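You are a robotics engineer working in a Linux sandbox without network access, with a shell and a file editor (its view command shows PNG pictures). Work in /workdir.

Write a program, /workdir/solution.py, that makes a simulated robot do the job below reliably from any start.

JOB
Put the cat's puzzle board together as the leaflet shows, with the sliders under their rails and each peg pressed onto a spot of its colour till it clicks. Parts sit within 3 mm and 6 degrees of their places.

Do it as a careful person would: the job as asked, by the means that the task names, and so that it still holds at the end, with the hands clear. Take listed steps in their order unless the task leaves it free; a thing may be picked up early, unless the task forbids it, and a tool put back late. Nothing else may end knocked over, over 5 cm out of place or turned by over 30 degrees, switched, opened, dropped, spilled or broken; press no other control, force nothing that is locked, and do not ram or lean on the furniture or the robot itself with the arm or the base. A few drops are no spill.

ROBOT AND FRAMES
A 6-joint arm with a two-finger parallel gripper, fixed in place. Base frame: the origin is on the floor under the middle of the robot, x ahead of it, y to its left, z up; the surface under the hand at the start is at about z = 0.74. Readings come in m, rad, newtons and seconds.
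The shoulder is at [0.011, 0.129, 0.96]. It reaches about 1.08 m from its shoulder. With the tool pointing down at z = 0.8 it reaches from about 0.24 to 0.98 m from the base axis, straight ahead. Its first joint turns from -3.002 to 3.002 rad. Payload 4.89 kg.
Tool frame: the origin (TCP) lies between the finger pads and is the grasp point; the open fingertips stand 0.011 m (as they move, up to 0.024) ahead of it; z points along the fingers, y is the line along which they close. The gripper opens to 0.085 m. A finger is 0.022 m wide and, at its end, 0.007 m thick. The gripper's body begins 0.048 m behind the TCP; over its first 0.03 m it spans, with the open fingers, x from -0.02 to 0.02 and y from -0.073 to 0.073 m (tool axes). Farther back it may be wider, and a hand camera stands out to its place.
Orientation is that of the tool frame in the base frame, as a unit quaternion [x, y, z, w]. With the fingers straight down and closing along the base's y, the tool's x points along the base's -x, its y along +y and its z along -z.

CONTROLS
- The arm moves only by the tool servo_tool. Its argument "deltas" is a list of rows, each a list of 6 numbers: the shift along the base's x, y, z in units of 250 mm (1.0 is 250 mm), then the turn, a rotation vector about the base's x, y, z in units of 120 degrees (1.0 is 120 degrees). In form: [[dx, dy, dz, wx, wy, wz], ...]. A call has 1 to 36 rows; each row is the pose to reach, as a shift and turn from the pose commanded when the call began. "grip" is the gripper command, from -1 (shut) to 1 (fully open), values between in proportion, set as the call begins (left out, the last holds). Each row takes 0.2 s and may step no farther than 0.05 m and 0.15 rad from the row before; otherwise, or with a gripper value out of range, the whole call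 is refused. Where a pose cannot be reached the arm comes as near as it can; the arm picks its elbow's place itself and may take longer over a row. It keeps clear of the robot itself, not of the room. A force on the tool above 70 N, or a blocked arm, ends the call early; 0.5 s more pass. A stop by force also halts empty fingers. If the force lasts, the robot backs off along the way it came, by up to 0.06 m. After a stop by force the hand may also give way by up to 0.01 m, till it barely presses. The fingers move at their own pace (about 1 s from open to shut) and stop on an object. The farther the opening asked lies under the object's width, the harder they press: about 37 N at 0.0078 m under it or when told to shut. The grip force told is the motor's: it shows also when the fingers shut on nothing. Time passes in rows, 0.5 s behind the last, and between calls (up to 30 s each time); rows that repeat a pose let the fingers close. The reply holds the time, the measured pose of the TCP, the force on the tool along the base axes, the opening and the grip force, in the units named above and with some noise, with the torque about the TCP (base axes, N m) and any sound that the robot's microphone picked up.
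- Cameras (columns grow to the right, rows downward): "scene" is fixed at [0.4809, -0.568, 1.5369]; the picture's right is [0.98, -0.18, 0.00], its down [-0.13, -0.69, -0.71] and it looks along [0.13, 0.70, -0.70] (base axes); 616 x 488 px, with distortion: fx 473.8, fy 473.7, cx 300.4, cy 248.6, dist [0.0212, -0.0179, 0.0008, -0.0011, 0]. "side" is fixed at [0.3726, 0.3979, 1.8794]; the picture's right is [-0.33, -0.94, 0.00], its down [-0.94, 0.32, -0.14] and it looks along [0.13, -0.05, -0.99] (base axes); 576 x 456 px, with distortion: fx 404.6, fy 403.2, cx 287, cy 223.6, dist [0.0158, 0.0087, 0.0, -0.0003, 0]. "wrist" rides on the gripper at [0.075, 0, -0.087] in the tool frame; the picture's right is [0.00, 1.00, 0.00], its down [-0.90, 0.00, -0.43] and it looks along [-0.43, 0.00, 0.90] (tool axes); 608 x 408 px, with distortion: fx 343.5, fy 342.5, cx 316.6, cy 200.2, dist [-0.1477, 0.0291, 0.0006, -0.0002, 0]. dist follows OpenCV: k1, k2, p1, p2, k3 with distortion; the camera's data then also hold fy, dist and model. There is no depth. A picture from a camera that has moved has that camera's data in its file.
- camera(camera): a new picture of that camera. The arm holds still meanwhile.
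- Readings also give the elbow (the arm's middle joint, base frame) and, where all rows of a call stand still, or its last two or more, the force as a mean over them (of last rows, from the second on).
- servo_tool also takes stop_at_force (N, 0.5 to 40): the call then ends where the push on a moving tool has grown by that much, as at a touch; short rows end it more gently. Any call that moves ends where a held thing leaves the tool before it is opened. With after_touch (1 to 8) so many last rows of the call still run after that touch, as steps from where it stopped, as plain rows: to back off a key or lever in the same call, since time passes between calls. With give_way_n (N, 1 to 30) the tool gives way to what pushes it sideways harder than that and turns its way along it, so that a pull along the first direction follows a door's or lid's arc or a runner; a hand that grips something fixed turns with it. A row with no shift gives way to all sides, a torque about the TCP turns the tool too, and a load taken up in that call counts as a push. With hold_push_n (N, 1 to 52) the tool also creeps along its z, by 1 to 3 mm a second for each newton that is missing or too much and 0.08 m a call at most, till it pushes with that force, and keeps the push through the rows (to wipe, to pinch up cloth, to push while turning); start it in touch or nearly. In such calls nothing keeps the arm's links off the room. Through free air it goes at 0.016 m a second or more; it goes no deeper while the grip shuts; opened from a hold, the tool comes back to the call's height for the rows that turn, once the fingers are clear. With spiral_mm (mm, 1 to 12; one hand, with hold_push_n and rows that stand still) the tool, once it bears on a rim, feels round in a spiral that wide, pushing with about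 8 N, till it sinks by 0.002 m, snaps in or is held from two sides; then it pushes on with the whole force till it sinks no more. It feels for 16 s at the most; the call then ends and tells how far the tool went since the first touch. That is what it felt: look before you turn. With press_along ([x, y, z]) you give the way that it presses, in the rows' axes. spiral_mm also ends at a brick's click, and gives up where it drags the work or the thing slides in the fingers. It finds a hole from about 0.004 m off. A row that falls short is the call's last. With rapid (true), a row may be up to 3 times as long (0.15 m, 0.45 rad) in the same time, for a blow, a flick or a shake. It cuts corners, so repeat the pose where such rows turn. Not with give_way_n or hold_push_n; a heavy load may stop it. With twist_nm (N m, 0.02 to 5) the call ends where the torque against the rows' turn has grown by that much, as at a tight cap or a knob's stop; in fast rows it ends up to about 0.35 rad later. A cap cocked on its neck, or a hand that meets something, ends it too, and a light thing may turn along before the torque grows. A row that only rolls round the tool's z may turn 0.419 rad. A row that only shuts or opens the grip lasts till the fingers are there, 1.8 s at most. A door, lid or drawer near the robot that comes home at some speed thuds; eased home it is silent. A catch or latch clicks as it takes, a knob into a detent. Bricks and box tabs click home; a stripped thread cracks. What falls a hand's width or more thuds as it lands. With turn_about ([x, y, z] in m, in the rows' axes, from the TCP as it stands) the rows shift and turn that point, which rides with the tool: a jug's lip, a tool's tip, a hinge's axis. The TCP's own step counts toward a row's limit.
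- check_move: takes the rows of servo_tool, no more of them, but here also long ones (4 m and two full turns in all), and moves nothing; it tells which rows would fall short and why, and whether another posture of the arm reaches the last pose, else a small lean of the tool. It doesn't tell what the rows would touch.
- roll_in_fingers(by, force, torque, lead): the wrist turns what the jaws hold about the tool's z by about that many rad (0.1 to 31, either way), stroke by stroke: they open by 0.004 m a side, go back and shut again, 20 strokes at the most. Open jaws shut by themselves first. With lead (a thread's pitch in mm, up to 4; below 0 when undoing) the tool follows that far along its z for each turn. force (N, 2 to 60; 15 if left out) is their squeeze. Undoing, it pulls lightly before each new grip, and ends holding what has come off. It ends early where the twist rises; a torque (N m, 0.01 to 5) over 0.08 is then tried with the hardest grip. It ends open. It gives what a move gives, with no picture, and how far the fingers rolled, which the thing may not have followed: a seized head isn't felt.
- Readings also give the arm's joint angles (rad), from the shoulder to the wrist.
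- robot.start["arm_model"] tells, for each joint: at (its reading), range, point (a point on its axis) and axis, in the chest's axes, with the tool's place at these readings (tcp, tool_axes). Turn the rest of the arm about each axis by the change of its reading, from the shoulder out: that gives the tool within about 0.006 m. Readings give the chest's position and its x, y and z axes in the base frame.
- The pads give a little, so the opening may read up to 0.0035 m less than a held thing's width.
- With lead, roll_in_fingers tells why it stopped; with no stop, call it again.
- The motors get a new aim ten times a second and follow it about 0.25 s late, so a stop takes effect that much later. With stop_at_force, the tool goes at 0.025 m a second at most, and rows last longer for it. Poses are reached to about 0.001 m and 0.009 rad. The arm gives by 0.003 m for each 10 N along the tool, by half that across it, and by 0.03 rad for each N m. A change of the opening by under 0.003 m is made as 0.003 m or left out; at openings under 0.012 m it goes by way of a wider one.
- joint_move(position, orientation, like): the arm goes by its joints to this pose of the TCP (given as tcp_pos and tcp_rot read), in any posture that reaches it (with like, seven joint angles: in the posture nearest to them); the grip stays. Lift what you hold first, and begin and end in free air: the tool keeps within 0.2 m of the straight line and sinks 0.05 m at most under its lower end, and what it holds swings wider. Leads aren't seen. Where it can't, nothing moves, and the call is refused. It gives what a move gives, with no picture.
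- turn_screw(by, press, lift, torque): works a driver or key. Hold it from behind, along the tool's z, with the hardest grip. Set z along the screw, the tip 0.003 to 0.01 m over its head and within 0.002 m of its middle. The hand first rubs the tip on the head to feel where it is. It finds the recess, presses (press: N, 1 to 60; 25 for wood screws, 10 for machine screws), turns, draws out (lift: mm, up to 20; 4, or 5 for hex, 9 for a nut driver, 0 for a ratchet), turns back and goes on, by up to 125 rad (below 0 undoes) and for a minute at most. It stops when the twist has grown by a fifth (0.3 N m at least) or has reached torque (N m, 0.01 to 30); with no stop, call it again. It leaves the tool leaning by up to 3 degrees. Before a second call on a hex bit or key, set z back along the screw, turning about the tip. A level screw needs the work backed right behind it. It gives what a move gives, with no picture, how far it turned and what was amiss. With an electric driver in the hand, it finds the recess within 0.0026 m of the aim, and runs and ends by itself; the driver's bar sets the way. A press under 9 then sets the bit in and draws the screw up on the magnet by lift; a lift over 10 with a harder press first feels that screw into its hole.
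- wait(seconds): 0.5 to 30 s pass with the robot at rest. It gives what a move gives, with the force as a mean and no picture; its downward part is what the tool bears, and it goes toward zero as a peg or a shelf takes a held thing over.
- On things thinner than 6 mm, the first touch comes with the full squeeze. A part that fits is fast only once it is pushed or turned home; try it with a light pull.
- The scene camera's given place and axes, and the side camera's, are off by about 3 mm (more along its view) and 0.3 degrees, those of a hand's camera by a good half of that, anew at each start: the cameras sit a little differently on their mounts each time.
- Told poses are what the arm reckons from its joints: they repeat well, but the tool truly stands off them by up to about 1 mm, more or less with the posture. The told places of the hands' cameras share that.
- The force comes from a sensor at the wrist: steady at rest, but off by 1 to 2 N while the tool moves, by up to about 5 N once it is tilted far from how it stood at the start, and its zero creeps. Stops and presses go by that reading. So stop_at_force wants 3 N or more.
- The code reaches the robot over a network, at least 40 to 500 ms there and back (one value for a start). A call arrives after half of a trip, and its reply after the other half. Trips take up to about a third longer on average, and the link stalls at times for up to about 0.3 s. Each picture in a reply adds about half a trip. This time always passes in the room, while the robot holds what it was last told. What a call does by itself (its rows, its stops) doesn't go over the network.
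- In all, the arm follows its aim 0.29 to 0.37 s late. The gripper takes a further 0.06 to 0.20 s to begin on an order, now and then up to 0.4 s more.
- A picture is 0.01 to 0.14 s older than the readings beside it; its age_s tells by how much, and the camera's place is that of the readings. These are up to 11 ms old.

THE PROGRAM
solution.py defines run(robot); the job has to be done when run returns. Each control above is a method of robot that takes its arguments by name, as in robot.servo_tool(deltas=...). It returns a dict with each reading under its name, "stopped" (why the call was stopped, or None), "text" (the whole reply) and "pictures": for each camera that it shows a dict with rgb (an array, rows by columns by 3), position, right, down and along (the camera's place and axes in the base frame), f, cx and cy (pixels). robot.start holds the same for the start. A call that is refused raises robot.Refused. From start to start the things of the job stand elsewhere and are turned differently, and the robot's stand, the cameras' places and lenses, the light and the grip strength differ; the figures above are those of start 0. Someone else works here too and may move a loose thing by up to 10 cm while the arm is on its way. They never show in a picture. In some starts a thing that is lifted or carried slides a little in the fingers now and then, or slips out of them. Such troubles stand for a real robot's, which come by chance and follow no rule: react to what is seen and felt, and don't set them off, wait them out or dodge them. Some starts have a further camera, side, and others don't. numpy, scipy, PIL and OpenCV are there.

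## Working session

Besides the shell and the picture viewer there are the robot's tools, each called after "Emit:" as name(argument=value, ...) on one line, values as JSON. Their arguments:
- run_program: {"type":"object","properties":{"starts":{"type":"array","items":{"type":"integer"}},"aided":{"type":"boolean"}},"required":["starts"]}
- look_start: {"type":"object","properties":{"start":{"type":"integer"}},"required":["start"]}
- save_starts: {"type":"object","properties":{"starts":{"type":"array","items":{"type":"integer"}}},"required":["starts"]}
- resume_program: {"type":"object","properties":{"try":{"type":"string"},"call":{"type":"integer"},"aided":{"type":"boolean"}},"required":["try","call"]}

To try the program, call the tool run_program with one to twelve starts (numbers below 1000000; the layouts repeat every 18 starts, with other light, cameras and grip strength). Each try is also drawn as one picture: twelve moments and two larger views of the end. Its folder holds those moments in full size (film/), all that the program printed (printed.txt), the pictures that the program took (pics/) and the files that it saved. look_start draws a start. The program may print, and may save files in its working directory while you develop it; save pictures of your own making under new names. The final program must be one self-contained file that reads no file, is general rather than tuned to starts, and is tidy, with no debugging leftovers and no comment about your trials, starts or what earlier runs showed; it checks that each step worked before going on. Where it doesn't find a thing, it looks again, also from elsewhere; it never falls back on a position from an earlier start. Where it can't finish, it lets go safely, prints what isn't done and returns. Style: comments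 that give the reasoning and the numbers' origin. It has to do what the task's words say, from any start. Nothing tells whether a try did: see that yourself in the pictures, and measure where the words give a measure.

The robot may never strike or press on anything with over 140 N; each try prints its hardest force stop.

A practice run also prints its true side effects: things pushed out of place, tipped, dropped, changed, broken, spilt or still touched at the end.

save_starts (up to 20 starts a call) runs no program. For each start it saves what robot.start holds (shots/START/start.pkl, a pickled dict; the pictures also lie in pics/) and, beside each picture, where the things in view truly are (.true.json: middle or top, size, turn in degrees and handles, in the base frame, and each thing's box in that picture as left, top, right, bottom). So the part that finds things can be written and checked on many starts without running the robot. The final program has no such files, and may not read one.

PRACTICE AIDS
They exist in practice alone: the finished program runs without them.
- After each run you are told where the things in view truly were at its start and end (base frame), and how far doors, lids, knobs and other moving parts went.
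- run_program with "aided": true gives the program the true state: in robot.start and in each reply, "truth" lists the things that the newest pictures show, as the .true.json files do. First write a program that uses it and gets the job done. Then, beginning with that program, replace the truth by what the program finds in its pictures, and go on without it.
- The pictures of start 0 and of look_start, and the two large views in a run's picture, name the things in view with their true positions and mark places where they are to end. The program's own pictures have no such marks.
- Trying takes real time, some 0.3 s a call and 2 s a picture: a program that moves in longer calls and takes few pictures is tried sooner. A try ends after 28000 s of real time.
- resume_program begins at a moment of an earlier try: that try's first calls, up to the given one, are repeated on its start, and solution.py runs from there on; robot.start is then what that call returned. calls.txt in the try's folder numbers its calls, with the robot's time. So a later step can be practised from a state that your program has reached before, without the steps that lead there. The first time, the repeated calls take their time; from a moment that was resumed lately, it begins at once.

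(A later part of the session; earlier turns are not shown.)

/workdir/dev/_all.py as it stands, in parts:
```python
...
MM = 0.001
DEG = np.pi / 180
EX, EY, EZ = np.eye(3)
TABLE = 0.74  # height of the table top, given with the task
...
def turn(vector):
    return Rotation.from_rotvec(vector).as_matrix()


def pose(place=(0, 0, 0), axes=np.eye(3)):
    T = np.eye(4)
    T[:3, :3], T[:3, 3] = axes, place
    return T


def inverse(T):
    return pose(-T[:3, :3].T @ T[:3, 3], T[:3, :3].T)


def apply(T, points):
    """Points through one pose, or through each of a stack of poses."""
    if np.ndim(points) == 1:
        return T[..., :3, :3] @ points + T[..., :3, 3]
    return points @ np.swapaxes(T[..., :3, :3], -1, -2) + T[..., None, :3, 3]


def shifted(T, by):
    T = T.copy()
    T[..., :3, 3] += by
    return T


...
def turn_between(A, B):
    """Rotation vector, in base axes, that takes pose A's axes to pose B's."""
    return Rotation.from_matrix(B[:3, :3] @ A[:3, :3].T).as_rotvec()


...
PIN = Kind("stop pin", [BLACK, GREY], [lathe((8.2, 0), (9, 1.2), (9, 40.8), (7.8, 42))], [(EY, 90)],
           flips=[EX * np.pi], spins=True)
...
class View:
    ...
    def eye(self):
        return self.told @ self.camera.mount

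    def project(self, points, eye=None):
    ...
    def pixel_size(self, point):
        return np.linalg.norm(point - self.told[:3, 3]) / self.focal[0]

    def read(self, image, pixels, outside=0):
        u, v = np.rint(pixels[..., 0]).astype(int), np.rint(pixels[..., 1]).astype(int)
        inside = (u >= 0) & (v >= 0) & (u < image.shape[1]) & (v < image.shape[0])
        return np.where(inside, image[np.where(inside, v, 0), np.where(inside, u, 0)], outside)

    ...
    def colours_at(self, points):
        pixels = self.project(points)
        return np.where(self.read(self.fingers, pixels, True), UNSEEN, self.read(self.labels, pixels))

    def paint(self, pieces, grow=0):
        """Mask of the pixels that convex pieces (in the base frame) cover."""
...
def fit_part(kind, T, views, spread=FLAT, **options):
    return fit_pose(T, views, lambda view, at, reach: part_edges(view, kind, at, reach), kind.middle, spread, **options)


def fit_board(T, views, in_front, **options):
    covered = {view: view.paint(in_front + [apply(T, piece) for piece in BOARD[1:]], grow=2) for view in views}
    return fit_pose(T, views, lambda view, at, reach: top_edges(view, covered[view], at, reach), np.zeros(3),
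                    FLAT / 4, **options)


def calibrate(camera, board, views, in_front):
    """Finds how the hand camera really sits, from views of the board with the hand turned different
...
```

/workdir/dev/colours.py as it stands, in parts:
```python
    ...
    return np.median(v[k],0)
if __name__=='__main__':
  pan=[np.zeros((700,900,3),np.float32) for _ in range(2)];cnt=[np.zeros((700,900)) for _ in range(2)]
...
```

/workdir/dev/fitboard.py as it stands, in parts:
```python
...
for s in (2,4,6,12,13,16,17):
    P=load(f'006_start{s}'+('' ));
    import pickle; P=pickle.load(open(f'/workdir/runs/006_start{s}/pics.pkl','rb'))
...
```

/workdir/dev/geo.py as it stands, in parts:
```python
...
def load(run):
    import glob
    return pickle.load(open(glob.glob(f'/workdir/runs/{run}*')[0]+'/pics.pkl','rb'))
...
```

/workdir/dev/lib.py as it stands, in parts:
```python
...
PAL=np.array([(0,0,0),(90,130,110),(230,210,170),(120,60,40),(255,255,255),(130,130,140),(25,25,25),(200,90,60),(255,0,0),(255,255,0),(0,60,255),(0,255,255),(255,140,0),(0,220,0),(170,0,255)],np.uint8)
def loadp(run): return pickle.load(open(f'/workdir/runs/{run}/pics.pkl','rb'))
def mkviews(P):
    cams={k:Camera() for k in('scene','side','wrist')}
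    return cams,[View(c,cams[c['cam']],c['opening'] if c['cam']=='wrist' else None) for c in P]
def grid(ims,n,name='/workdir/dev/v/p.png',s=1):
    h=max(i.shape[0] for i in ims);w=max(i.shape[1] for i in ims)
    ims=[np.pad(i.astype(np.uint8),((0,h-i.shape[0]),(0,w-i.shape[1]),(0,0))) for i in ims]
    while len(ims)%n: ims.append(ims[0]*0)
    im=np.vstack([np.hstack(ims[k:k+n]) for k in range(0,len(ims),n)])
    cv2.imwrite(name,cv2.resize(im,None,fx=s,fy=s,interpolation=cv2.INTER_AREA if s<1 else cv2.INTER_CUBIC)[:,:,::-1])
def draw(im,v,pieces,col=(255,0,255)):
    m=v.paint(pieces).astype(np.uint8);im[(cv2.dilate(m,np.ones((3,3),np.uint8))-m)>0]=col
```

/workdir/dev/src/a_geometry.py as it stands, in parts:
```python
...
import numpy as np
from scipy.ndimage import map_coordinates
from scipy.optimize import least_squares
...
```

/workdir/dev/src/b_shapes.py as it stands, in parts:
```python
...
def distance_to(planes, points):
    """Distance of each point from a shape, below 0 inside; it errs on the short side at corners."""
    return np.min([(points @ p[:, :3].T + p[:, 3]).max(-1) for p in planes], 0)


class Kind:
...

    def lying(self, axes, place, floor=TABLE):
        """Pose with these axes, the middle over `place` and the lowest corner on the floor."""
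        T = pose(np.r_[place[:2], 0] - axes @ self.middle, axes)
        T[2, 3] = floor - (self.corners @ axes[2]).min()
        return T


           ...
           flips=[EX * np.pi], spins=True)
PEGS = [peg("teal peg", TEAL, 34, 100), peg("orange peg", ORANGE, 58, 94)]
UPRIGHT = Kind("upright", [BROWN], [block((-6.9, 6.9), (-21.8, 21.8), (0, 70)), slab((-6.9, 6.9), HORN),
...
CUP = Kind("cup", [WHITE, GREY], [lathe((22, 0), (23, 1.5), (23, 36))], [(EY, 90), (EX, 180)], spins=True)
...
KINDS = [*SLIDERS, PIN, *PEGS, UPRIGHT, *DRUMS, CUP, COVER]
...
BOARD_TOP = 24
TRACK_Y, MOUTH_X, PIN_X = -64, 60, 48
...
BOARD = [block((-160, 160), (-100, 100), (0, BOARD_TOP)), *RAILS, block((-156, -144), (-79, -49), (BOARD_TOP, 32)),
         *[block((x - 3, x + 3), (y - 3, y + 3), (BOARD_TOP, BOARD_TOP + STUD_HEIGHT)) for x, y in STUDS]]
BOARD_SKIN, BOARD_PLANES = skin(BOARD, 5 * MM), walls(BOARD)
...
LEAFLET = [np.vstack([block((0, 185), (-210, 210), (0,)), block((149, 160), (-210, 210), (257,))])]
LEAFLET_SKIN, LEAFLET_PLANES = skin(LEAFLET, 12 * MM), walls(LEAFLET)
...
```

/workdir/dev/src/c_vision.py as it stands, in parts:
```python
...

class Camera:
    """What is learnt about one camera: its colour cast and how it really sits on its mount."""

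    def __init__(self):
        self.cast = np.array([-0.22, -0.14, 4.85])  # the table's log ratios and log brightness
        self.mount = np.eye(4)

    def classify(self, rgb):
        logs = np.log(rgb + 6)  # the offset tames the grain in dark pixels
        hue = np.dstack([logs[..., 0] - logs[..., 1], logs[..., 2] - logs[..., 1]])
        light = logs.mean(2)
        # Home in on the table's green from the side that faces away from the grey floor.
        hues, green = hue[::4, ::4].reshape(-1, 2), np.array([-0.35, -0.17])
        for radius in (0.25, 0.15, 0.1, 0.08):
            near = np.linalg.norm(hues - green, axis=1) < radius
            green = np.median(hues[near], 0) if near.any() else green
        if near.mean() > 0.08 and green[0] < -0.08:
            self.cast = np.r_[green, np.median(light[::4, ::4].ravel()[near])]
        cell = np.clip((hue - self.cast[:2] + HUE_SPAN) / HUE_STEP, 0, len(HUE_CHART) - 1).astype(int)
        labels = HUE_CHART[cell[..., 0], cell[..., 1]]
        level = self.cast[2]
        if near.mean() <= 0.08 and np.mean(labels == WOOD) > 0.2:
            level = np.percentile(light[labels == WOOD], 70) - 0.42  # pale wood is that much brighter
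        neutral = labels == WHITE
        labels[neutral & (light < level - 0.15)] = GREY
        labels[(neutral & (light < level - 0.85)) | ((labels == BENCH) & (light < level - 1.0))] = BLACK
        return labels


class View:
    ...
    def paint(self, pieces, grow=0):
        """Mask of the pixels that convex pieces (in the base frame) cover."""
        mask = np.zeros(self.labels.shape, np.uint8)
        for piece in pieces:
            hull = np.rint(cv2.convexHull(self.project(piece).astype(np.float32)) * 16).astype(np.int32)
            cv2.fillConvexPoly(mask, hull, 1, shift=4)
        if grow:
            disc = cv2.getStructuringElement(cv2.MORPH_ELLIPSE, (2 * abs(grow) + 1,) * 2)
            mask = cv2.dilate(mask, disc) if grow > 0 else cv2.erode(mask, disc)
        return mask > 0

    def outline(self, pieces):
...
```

View /workdir/dev/v/p.png

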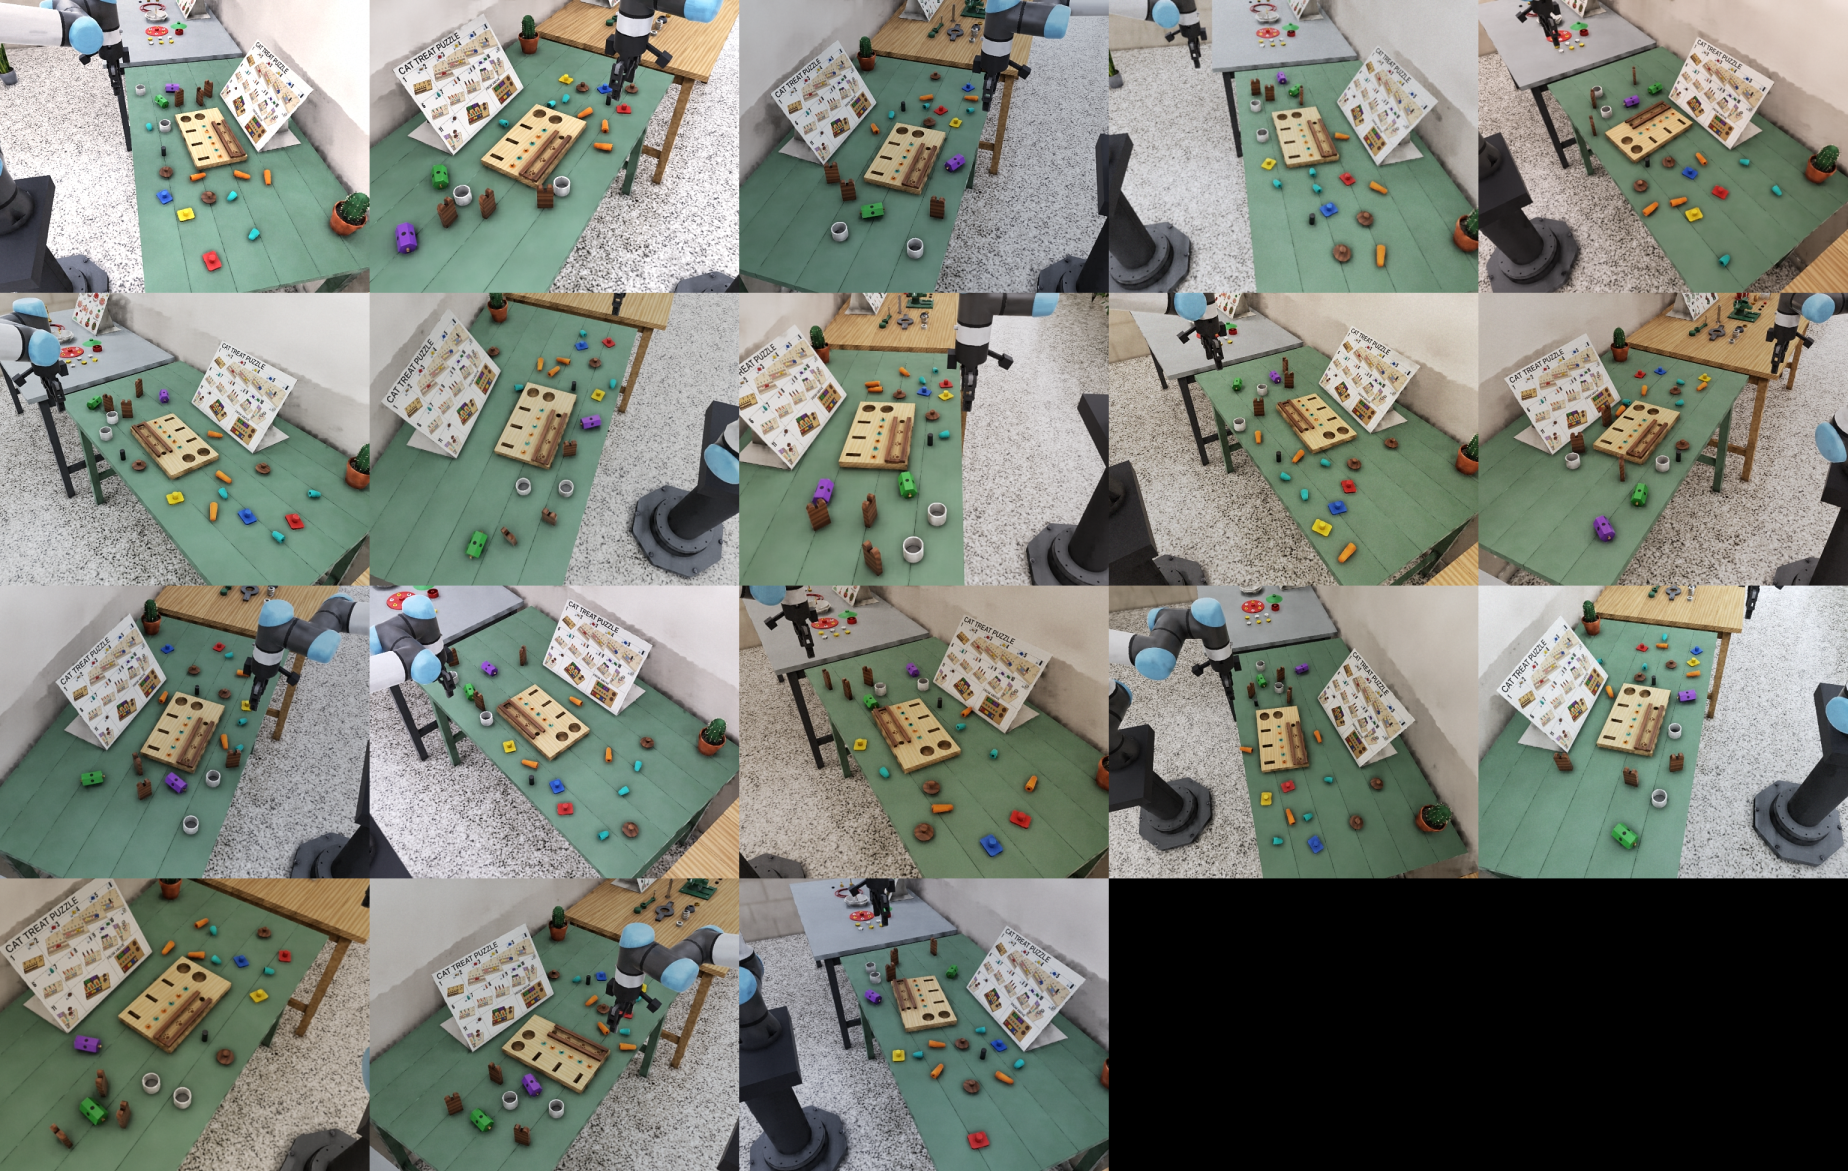

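```bash
cd /workdir/dev && cat > src/d_world.py <<'E'


# ---------------------------------------------------------------- what is where
# Maps cover all that the arm reaches ahead of it; their rows run along x, their columns along y.

MAP_CORNER, MAP_SPAN, CELL = np.array([0.2, -1.1]), np.array([1.2, 2.2]), 4 * MM
FLOOR = np.stack(np.meshgrid(*[c + (np.arange(round(s / CELL)) + 0.5) * CELL for c, s in zip(MAP_CORNER, MAP_SPAN)],
                             [TABLE], indexing="ij"), -1)[:, :, 0]


def disc(radius):
    return cv2.getStructuringElement(cv2.MORPH_ELLIPSE, (2 * radius + 1,) * 2)


def shares(labels, *colours):
    """Among the views that see a spot, the share that show one of these colours there."""
    return (np.isin(labels, colours).sum(0) / np.maximum((labels != UNSEEN).sum(0), 1)).astype(np.float32)


def best_match(pattern, degrees):
    """Slides and turns a pattern over maps. pattern(x, y), in mm, lists (map, region, weight); the
    score is the weighted sum of each map's mean over its region. Returns the best score and pose."""
    steps = np.arange(-63, 64) * CELL / MM
    u, v = np.meshgrid(steps, steps, indexing="ij")
    best = (-np.inf, None)
    for angle in np.asarray(degrees) * DEG:
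        c, s = np.cos(angle), np.sin(angle)
        score = sum(cv2.filter2D(values, -1, region * np.float32(weight / region.sum()), borderType=cv2.BORDER_CONSTANT)
                    for values, region, weight in pattern(c * u + s * v, c * v - s * u))
        if score.max() > best[0]:
            best = score.max(), pose(FLOOR.reshape(-1, 3)[score.argmax()], turn(EZ * angle))
    return best


def find_board(views):
    """Rough pose of the board, or None: pale wood with dark rails along one side, on the green table."""
    labels = np.array([view.colours_at(FLOOR + EZ * BOARD_TOP * MM) for view in views])
    wood, brown, bench = shares(labels, WOOD), shares(labels, BROWN), shares(labels, BENCH)

    def pattern(x, y):
        top, around = (abs(x) < 160) & (abs(y) < 100), (abs(x) < 180) & (abs(y) < 120)
        track = (x > -156) & (x < MOUTH_X) & (abs(y - TRACK_Y) < 30)
        return [(wood - bench, top & ~track, 1), (brown, track & (abs(y - TRACK_Y) > 15), 0.5),
                (bench - wood, around & ~top, 1)]

    score, T = best_match(pattern, range(0, 360, 3))
    return T if score > 1.1 else None  # 2.5 would be a perfect match; a bare edge of a wooden top stays under 1


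def fit_new_part(kinds, spots, pictures):
    """The part of one of these kinds that best explains its colour over some spots, or None.

    pictures: for each view its labels, less whatever is explained already.
    """
    own = kinds[0].own
    worth = own - 2.0 * np.isin(np.arange(len(own)), (BENCH, WOOD))  # other colours may be things in front

    def areas(kind, T):
        pieces = [apply(T, piece) for piece in kind.pieces]
        return sum(np.bincount(labels[view.paint(pieces)], minlength=len(own)) * view.pixel_size(T[:3, 3]) ** 2
                   for view, labels in pictures.items())

    guesses = []
    for kind in kinds:
        for axes in kind.rests:
            poses = np.array([kind.lying(a, np.zeros(2), spots[0, 2]) for a in kind.headings(axes, 20)])
            points = apply(poses, kind.probes)[:, None] + (spots * (1, 1, 0))[:, None]
            score = sum(worth[view.read(labels, view.project(points))].sum(-1) for view, labels in pictures.items())
            guesses += [(kind, shifted(poses[k], spots[score[k].argmax()] * (1, 1, 0)))
                        for k in np.argsort(-score.max(1))[:4]]
    guesses.sort(key=lambda guess: -areas(*guess) @ worth)
    fits = [(kind, *fit_part(kind, T, list(pictures))[:2]) for kind, T in guesses[:4]]
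    kind, T, agreement = max(fits, key=lambda fit: areas(*fit[:2]) @ worth)
    area = areas(kind, T)
    whole = any(np.mean(view.colours_at(apply(T, kind.probes)) != UNSEEN) > 0.9 for view in pictures)
    return Part(kind, T) if whole and agreement > 0.45 and area[own].sum() > 0.7 * area[1:].sum() else None


class Part:
    def __init__(self, kind, T):
        self.kind, self.pose = kind, T
        self.place = None  # its place on the board, once it is there

    @property
    def pieces(self):
        return [apply(self.pose, piece) for piece in self.kind.pieces]

    @property
    def middle(self):
        return apply(self.pose, self.kind.middle)


class World:
    """The table, the board, the leaflet and the parts, as last seen."""

    def __init__(self):
        self.board = self.leaflet = None
        self.parts = []
        self.table = np.zeros(FLOOR.shape[:2], bool)
        self.tall = np.zeros(FLOOR.shape[:2], bool)  # where things stand that don't belong to the job

    def pieces(self):
        return [piece for part in self.parts for piece in part.pieces]

    def move_board(self, T):
        for part in self.parts:
            if part.place:
                part.pose = T @ inverse(self.board) @ part.pose
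        self.board = T

    def map_table(self, views):
        """Finds the table's outline, the leaflet and other tall things, from views all over the table."""
        labels = np.array([view.colours_at(FLOOR) for view in views])
        bare = cv2.morphologyEx((labels == BENCH).any(0).astype(np.uint8), cv2.MORPH_OPEN, disc(2))
        _, blobs = cv2.connectedComponents(bare)
        cells = np.argwhere(blobs == np.bincount(blobs[bare > 0]).argmax())
        outline = cv2.boxPoints(cv2.minAreaRect(cells[:, ::-1].astype(np.float32)))
        self.table = cv2.fillConvexPoly(np.zeros_like(bare), np.rint(outline).astype(np.int32), 1) > 0
        bench, paper = bare.astype(np.float32), shares(labels, WHITE, GREY)

        def pattern(x, y):
            band, card = (x > 0) & (x < 60), abs(y) < 210
            return [(paper - bench, band & card, 1), (bench, (x < 0) & (x > -30) & card, 1),
                    (bench, band & (y > 210) & (y < 240), 0.5), (bench, band & (y < -210) & (y > -240), 0.5)]

        score, T = best_match(pattern, range(-60, 61))
        self.leaflet = T if score > 2.1 else None  # 3 would be perfect; the table's edge before a wall gives 2
        covered = self.table & (bare == 0)
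        for T, planes in (self.board, BOARD_PLANES), (self.leaflet, LEAFLET_PLANES):
            if T is not None:
                covered &= distance_to(planes, apply(inverse(T), FLOOR + EZ * MM)) > 10 * MM
        # No part covers a patch 7 cm across.
        self.tall = cv2.morphologyEx(covered.astype(np.uint8), cv2.MORPH_OPEN, disc(8)) > 0

    def update(self, views, held=()):
        """Brings the parts up to date with new pictures; someone may have moved one."""
        for part in list(self.parts):
            probes = apply(part.pose, part.kind.probes)
            seeing = [view for view in views if np.mean(view.colours_at(probes) != UNSEEN) > 0.7]
            near = [view for view in seeing if view.pixel_size(part.middle) < 0.9 * MM or len(seeing) > 1]
            if near and not part.place:
                T, agreement, _ = fit_part(part.kind, part.pose, near)
                part.pose = T if agreement > 0.5 else part.pose
            if seeing and not part.place:
                labels = [view.colours_at(apply(part.pose, part.kind.probes)) for view in seeing]
                if np.isin(labels, (BENCH, WOOD)).mean() > 0.3:
                    self.parts.remove(part)
        self.search(views, held)

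    def search(self, views, held=()):
        """Adds the parts on the table that the pictures show and that aren't known yet."""
        known = self.pieces() + [apply(self.board, piece) for piece in BOARD[:4]] + list(held)
        if self.leaflet is not None:
            known.append(apply(self.leaflet, LEAFLET[0]))
        pictures = {view: np.where(view.paint(known, grow=2) | view.fingers, UNSEEN, view.labels) for view in views}
        area = cv2.erode((self.table & ~self.tall).astype(np.uint8), disc(1)) > 0
        pixels = {view: view.project(FLOOR[area] + EZ * 5 * MM) for view in views}
        for colours in dict.fromkeys(tuple(kind.colours) for kind in KINDS):
            kinds, untried = [kind for kind in KINDS if tuple(kind.colours) == colours], area.astype(np.uint8)
            while True:
                labels = np.array([view.read(pictures[view], pixels[view]) for view in views])
                votes = untried.copy()
                votes[area] &= shares(labels, *colours) > 0.55
                count, blobs, sizes, _ = cv2.connectedComponentsWithStats(cv2.morphologyEx(votes, cv2.MORPH_OPEN, disc(1)))
                if count == 1:
                    break
                blob = blobs == 1 + sizes[1:, cv2.CC_STAT_AREA].argmax()
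                seeing = {view: pictures[view] for view, row in zip(views, labels) if np.isin(row[blob[area]], colours).any()}
                part = fit_new_part(kinds, FLOOR[blob][::1 + blob.sum() // 200], seeing)
                if part is None:
                    untried[blob] = 0
                    continue
                self.parts.append(part)
                for view in views:
                    pictures[view][view.paint(part.pieces, grow=2)] = UNSEEN
E
python - <<'E'
import re
p='/workdir/dev/src/b_shapes.py'
s=open(p).read()
s=s.replace('''    def lying(self, axes, place, floor=TABLE):''','''    def headings(self, axes, degrees):
        """These axes, turned about the vertical in steps, as far as that makes a difference."""
        if self.spins and abs(axes[2, 2]) > 0.99:
            return [axes]
        return [turn(EZ * angle * DEG) @ axes for angle in range(0, 360, degrees)]

    def lying(self, axes, place, floor=TABLE):''')
open(p,'w').write(s)
E
cat x4.py
cat > t1.py <<'E'
from lib import *
def truthcmp(w,truth):
    out=[]
    for t in truth:
        n=t['name']
        if 'board' in n:
            c=apply(w.board,np.array([0,0,0.0175]));out.append(f"board d={np.round((c-t['centre'])*1000,1)} yaw {np.degrees(np.arctan2(w.board[1,0],w.board[0,0])):.2f}/{t['yaw']}");continue
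        ks=[p for p in w.parts if all(x in n for x in p.kind.name.split()) and not(p.kind is CUP and 'cover' in n)]
        if not ks: out.append('MISSING '+n);continue
        p=min(ks,key=lambda p:np.linalg.norm(p.middle-t['centre']));d=np.linalg.norm(p.middle-t['centre'])*1000
        tilt=np.degrees(np.arccos(p.pose[2,2]))
        if d>2.5 or abs(tilt-t['tilt'])>3: out.append(f"{n} off {d:.1f} tilt {tilt:.0f}/{t['tilt']}")
    return out
if __name__=='__main__':
  W={}
  for s in map(int,sys.argv[1:]):
    P=loadp(f'006_start{s}');t0=time.time()
    cams,V=mkviews(P)
    truth={ (t['name'],tuple(t['centre'])):t for c in P for t in (c.get('truth') or [])}.values()
    w=World()
    b0=find_board([v for v,c in zip(V[:3],P) if c['cam']!='side']);t1=time.time()
    w.board=find_board(V[9:12]);t2=time.time()
    print(s,'rough',np.round((b0[:2,3]-w.board[:2,3])*1000),np.round(np.degrees(turn_between(b0,w.board)[2])))
    w.board,ag,n=fit_board(w.board,V[9:12],[],reaches=(12,8,5))
    w.board=calibrate(cams['wrist'],w.board,V[3:12],[]);t3=time.time()
    print('  mount',cams['wrist'].mount[:3,3]*1000,np.degrees(turn_between(np.eye(4),cams['wrist'].mount)),ag,n,fit_board(w.board,V[9:12],[])[1:])
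    w.map_table(V[3:12]);t4=time.time()
    w.search(V[3:12]);t5=time.time()
    print('  times',np.diff([t0,t1,t2,t3,t4,t5]).round(1),len(w.parts),[ (k.name,sum(p.kind is k for p in w.parts)) for k in KINDS if sum(p.kind is k for p in w.parts)!={'upright':3,'teal peg':3,'orange peg':3,'cup':2,'cover':2}.get(k.name,1)],None if w.leaflet is None else w.leaflet[:2,3])
    print('  ',truthcmp(w,truth))
    im=np.array(P[0]['rgb']).copy()
    for p in w.parts: draw(im,V[0],p.pieces)
    draw(im,V[0],[apply(w.board,BOARD[0])])
    if w.leaflet is not None: draw(im,V[0],[apply(w.leaflet,LEAFLET[0])])
    for m,col in((w.table,(0,255,255)),(w.tall,(255,0,0))):
        e=m&~(cv2.erode(m.astype(np.uint8),disc(1))>0)
        for u,v in V[0].project(FLOOR[e]).round().astype(int): cv2.circle(im,(int(u),int(v)),1,col,-1)
    W[s]=im
    pickle.dump(dict(board=w.board,leaflet=w.leaflet,table=w.table,tall=w.tall,parts=[(KINDS.index(p.kind),p.pose) for p in w.parts]),open(f'/workdir/dev/world{s}.pkl','wb'))
  grid(list(W.values()),3)
E
python t1.py 2 4 5 6 7 9
```

```text
def run(robot):
    x=X(robot)
    b=np.array([t for t in robot.start['truth'] if t['name']=='puzzle board'][0]['centre'])
    for c in robot.start['pictures']:
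        d=dict(robot.start['pictures'][c]); d['tag']='start'; d['cam']=c; d['truth']=robot.start['truth']; d['opening']=0.085; x.pics.append(d)
    order=[(-0.2,-0.33),(-0.2,0),(-0.2,0.33),(0.0,0.33),(0.0,0),(0.0,-0.33)]
    for dx,dy in order:
        p=np.array([b[0]+dx+0.03,b[1]+dy,1.08]); R=DOWN
        while x.kin.ik(pose(p,R))[1]<0.01: p[0]-=0.02
        x.swing(p,R,hold=1); x.pic(tag='survey')
    for az,el,d in [(0,68,0.30),(80,68,0.30),(-80,68,0.30)]:
        p,R=x.campose([b[0],b[1],0.76],az,el,d)
        if x.kin.ik(pose(p,R))[1]<0.002: continue
        x.swing(p,R,hold=1); x.pic(tag='board')
    for dy in (-0.3,0.3):
        p=np.array([b[0]-0.06,b[1]+dy,0.87]); R=DOWN
        while x.kin.ik(pose(p,R))[1]<0.01: p[0]-=0.02
        x.over(p,R,z=0.92,hold=1); x.pic(tag='near')
2 rough [ 0. -4.] 0.0
  mount [ 0.572 -0.02  -3.248] [-0.045  0.004 -0.239] 0.7165354330708661 1016 (np.float64(0.972193614830072), 971)
  times [2.3 2.  0.2 2.9 2.8] 18 [('orange peg', 2)] [ 1.078 -0.022]
   ['board d=[-0.3  0.2 -0.5] yaw -91.03/-91.0', 'tall orange peg off 298.9 tilt 94/94']
4 rough [-4.  8.] 0.0
  mount [-0.66   2.441  0.62 ] [ 0.026  0.088 -0.106] 0.5425963488843814 986 (np.float64(0.9917098445595854), 965)
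  times [2.2 2.  0.2 2.8 2.5] 19 [] [ 0.898 -0.218]
   ['board d=[ 0.7 -0.5 -0.5] yaw -173.11/-173.0']
5 rough [ -4. -16.] 3.0
  mount [ 0.273 -0.973 -5.906] [-0.366 -0.161 -0.046] 0.36778398510242083 1074 (np.float64(0.9694811800610377), 983)
  times [2.2 2.  0.2 2.8 2.9] 17 [('upright', 2), ('cover', 1)] [1.054 0.162]
   ['board d=[ 0.1  0.2 -0.5] yaw -93.79/-94.0', 'notched upright off 184.6 tilt 0/0', 'cup cover off 434.2 tilt 0/0']
6 rough [-4.  4.] 0.0
  mount [ 0.304 -0.292  1.177] [-0.073 -0.11   0.112] 0.9165067178502879 1042 (np.float64(0.9813664596273292), 966)
  times [2.1 2.  0.1 2.8 2.1] 16 [('upright', 1), ('cover', 1)] [0.966 0.062]
   ['board d=[ 0.5 -1.3 -0.5] yaw -90.03/-90.0', 'notched upright off 240.4 tilt nan/0', 'notched upright off 129.5 tilt nan/0', 'cup cover off 432.1 tilt 0/0']
7 rough [0. 4.] 3.0
  mount [0.674 0.087 0.581] [-0.224 -0.156  0.023] 0.761485826001955 1023 (np.float64(0.9783057851239669), 968)
  times [2.1 2.  0.1 2.8 2.6] 15 [('orange peg', 2), ('upright', 0)] [ 1.058 -0.018]
   ['board d=[ 0.6 -0.5 -0.5] yaw -89.11/-89.0', 'MISSING notched upright', 'MISSING notched upright', 'MISSING notched upright', 'tall orange peg off 45.7 tilt 94/94']
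9 rough [ 8. -4.] 0.0
  mount [1.197 0.68  0.008] [-0.048  0.018  0.212] 0.6560951437066402 1009 (np.float64(0.979381443298969), 970)
  times [2.2 2.1 0.1 2.9 3. ] 18 [('upright', 2)] [1.034 0.13 ]
   ['board d=[ 0.1 -0.9 -0.5] yaw -89.13/-89.0', 'notched upright off 211.0 tilt 0/0']/workdir/dev/t1.py:11: RuntimeWarning: invalid value encountered in arccos
  tilt=np.degrees(np.arccos(p.pose[2,2]))
```

View /workdir/dev/v/p.png

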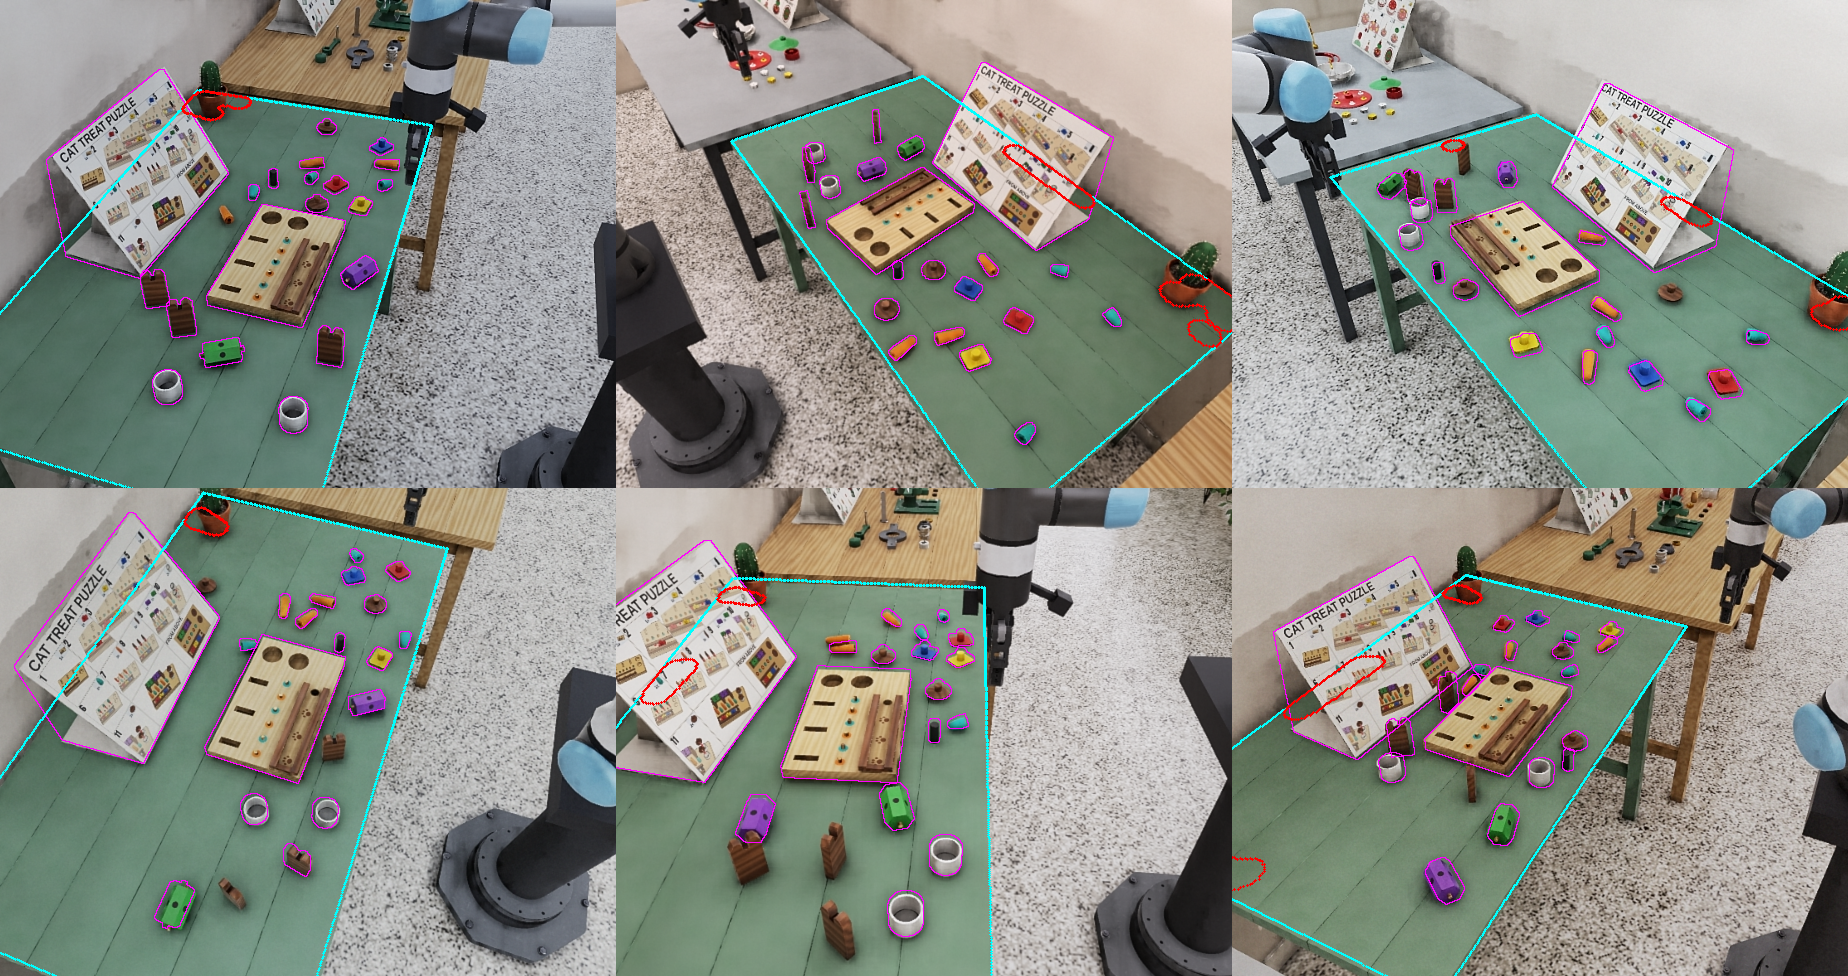

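```bash
cd /workdir/dev && cat > t0.py <<'E'
from lib import *
P=loadp('006_start7');cams,V=mkviews(P)
grid([x for k in (5,6,10) for x in (P[k]['rgb'],PAL[V[k].labels])],2,name='/workdir/dev/v/q.png')
E
python t0.py
```

```text
(no output)
```

View /workdir/dev/v/q.png

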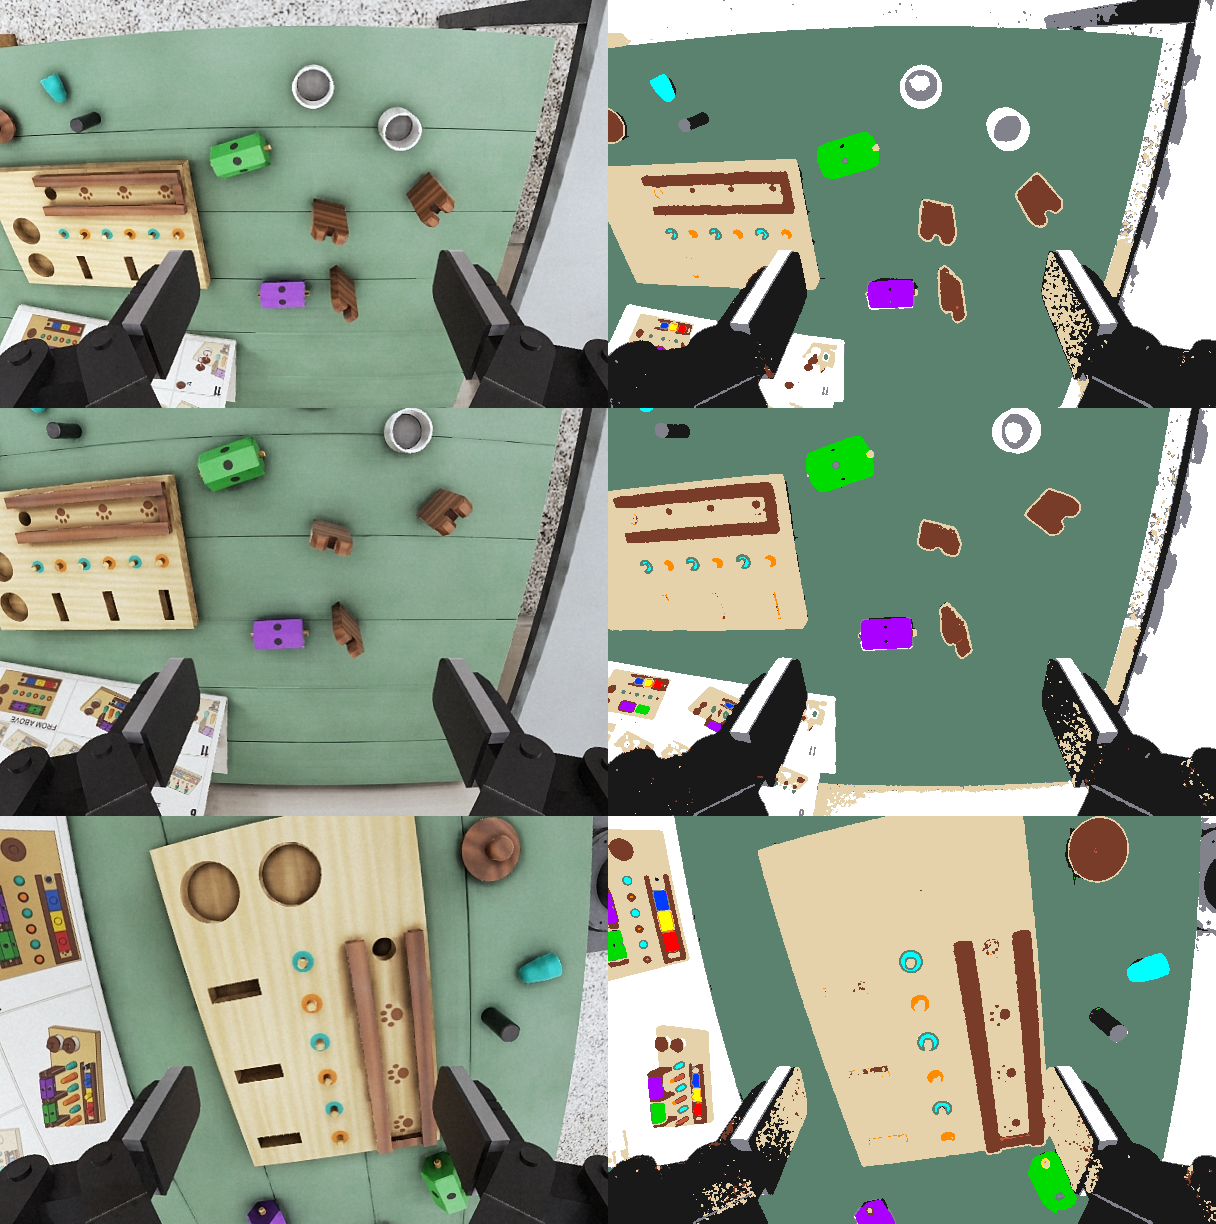

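```bash
cd /workdir/dev && python - <<'E'
p='/workdir/dev/src/c_vision.py'
s=open(p).read()
s=s.replace('''        neutral = labels == WHITE
        labels[neutral & (light < level - 0.15)] = GREY
        labels[(neutral & (light < level - 0.85)) | ((labels == BENCH) & (light < level - 1.0))] = BLACK
        return labels
''','''        labels[(labels == BENCH) & (light < level - 1.0)] = WHITE
        # Where two colours blur into a third, a seam under 5 px wide forms; its sides share it out.
        seam = cv2.erode(labels, disc(2)) != cv2.dilate(labels, disc(2))
        labels = labels[tuple(distance_transform_edt(seam, return_distances=False, return_indices=True))]
        neutral = labels == WHITE
        labels[neutral & (light < level - 0.15)] = GREY
        labels[neutral & (light < level - 0.85)] = BLACK
        return labels
''')
s=s.replace('''class Camera:''','''def disc(radius):
    return cv2.getStructuringElement(cv2.MORPH_ELLIPSE, (2 * radius + 1,) * 2)


class Camera:''')
s=s.replace('''        if grow:
            disc = cv2.getStructuringElement(cv2.MORPH_ELLIPSE, (2 * abs(grow) + 1,) * 2)
            mask = cv2.dilate(mask, disc) if grow > 0 else cv2.erode(mask, disc)
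        return mask > 0
''','''        return cv2.dilate(mask, disc(grow)) > 0
''')
open(p,'w').write(s)
p='/workdir/dev/src/d_world.py'
s=open(p).read()
s=s.replace('''def disc(radius):
    return cv2.getStructuringElement(cv2.MORPH_ELLIPSE, (2 * radius + 1,) * 2)


''','')
open(p,'w').write(s)
p='/workdir/dev/src/a_geometry.py'
s=open(p).read()
s=s.replace("import map_coordinates","import distance_transform_edt")
open(p,'w').write(s)
E
sed -i 's/np.arccos(p.pose\[2,2\])/np.arccos(min(1,p.pose[2,2]))/' t1.py
python t1.py 2 4 5 6 7 9 > /tmp/a.txt & python t1.py 10 12 13 14 16 17 > /tmp/b.txt; wait; cat /tmp/a.txt /tmp/b.txt | grep -v mount
```

```text
2 rough [-4. -4.] 3.0
  times [2.5 2.1 0.3 2.9 2.8] 19 [] [ 1.078 -0.022]
   ['board d=[-0.3  0.2 -0.5] yaw -91.03/-91.0']
4 rough [-4.  4.] 0.0
  times [2.4 2.1 0.3 3.  2.7] 19 [] [ 0.898 -0.218]
   ['board d=[ 0.7 -0.5 -0.5] yaw -173.11/-173.0']
5 rough [ -4. -16.] 3.0
  times [2.3 2.  0.3 3.  3. ] 21 [('stop pin', 3)] [1.054 0.162]
   ['board d=[ 0.1  0.2 -0.5] yaw -93.79/-94.0']
6 rough [-4.  4.] 0.0
  times [2.3 2.1 0.1 3.  2.3] 17 [('upright', 1)] [0.966 0.062]
   ['board d=[ 0.5 -1.3 -0.5] yaw -90.03/-90.0', 'notched upright off 240.3 tilt 0/0', 'notched upright off 129.6 tilt 0/0']
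7 rough [0. 4.] 3.0
  times [2.5 2.1 0.5 3.  2.7] 19 [] [ 1.058 -0.018]
   ['board d=[ 0.6 -0.5 -0.5] yaw -89.11/-89.0']
9 rough [12. -4.] 0.0
  times [2.4 2.1 0.3 3.  3.4] 19 [] [1.034 0.13 ]
   ['board d=[ 0.1 -0.9 -0.5] yaw -89.13/-89.0']
10 rough [ 4. -8.] 3.0
  times [2.4 2.  0.4 3.1 3.2] 19 [] [ 0.99  -0.022]
   ['board d=[ 0.2  0.5 -0.5] yaw -90.04/-90.0']
12 rough [4. 8.] 0.0
  times [2.4 2.1 0.2 2.8 2.6] 17 [('stop pin', 0), ('upright', 2)] [ 1.022 -0.018]
   ['board d=[-1.2 -0.3 -0.5] yaw -95.02/-95.0', 'MISSING stop pin', 'notched upright off 119.9 tilt 0/0']
13 rough [-4.  0.] 0.0
  times [2.3 2.1 0.2 2.9 3.4] 20 [('cup', 3)] [ 0.99 -0.07]
   ['board d=[ 0.7  0.5 -0.5] yaw 84.19/84.0']
14 rough [  0. -12.] 0.0
  times [2.3 2.1 0.2 2.8 2.4] 16 [('upright', 0)] [1.03 0.07]
   ['board d=[-0.3 -0.8 -0.5] yaw -90.67/-91.0', 'MISSING notched upright', 'MISSING notched upright', 'MISSING notched upright']
16 rough [-8.  4.] 0.0
  times [2.3 2.  0.5 2.9 2.7] 19 [] [0.978 0.002]
   ['board d=[-1.  -0.5 -0.5] yaw 1.37/1.0']
17 rough [-4.  4.] 3.0
  times [2.3 2.  0.3 3.1 3.2] 19 [] [ 0.898 -0.174]
   ['board d=[ 0.6  0.9 -0.5] yaw -99.77/-100.0']
```

```bash
cd /workdir/dev && cat > t0.py <<'E'
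from lib import *
ims=[]
for s,k in ((14,5),(6,6),(12,4),(5,4)):
    P=loadp(f'006_start{s}');cams,V=mkviews(P);print(s,cams['wrist'].cast)
    w=pickle.load(open(f'world{s}.pkl','rb'))
    im=np.array(P[k]['rgb'])
    for i,T in w['parts']:
        draw(im,V[k],Part(KINDS[i],T).pieces)
    ims+=[im,PAL[V[k].labels]]
grid(ims,2,name='/workdir/dev/v/q.png')
for s in (5,13):
    w=pickle.load(open(f'world{s}.pkl','rb'))
    print(w['leaflet'][:3,3],[(KINDS[i].name,T[:3,3],T[2,2]) for i,T in w['parts'] if KINDS[i] in(PIN,CUP)])
E
python t0.py
```

```text
14 [-0.254 -0.118  5.006]
6 [-0.206 -0.118  5.067]
12 [-0.179 -0.23   4.973]
5 [-0.234 -0.134  4.895]
[1.054 0.162 0.74 ] [('stop pin', array([1.31 , 0.349, 0.749]), np.float64(2.2204460492503128e-16)), ('stop pin', array([1.313, 0.435, 0.749]), np.float64(2.2204460492503128e-16)), ('stop pin', array([0.634, 0.209, 0.74 ]), np.float64(0.9999999999999998)), ('cup', array([0.713, 0.45 , 0.74 ]), np.float64(1.0)), ('cup', array([0.642, 0.363, 0.74 ]), np.float64(0.9999999999999999))]
[ 0.99 -0.07  0.74] [('stop pin', array([0.651, 0.169, 0.74 ]), np.float64(1.0000000000000002)), ('cup', array([0.784, 0.242, 0.74 ]), np.float64(1.0)), ('cup', array([0.722, 0.428, 0.74 ]), np.float64(0.9999999999999998)), ('cup', array([0.532, 0.298, 0.763]), np.float64(2.2204460492503136e-16))]
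```

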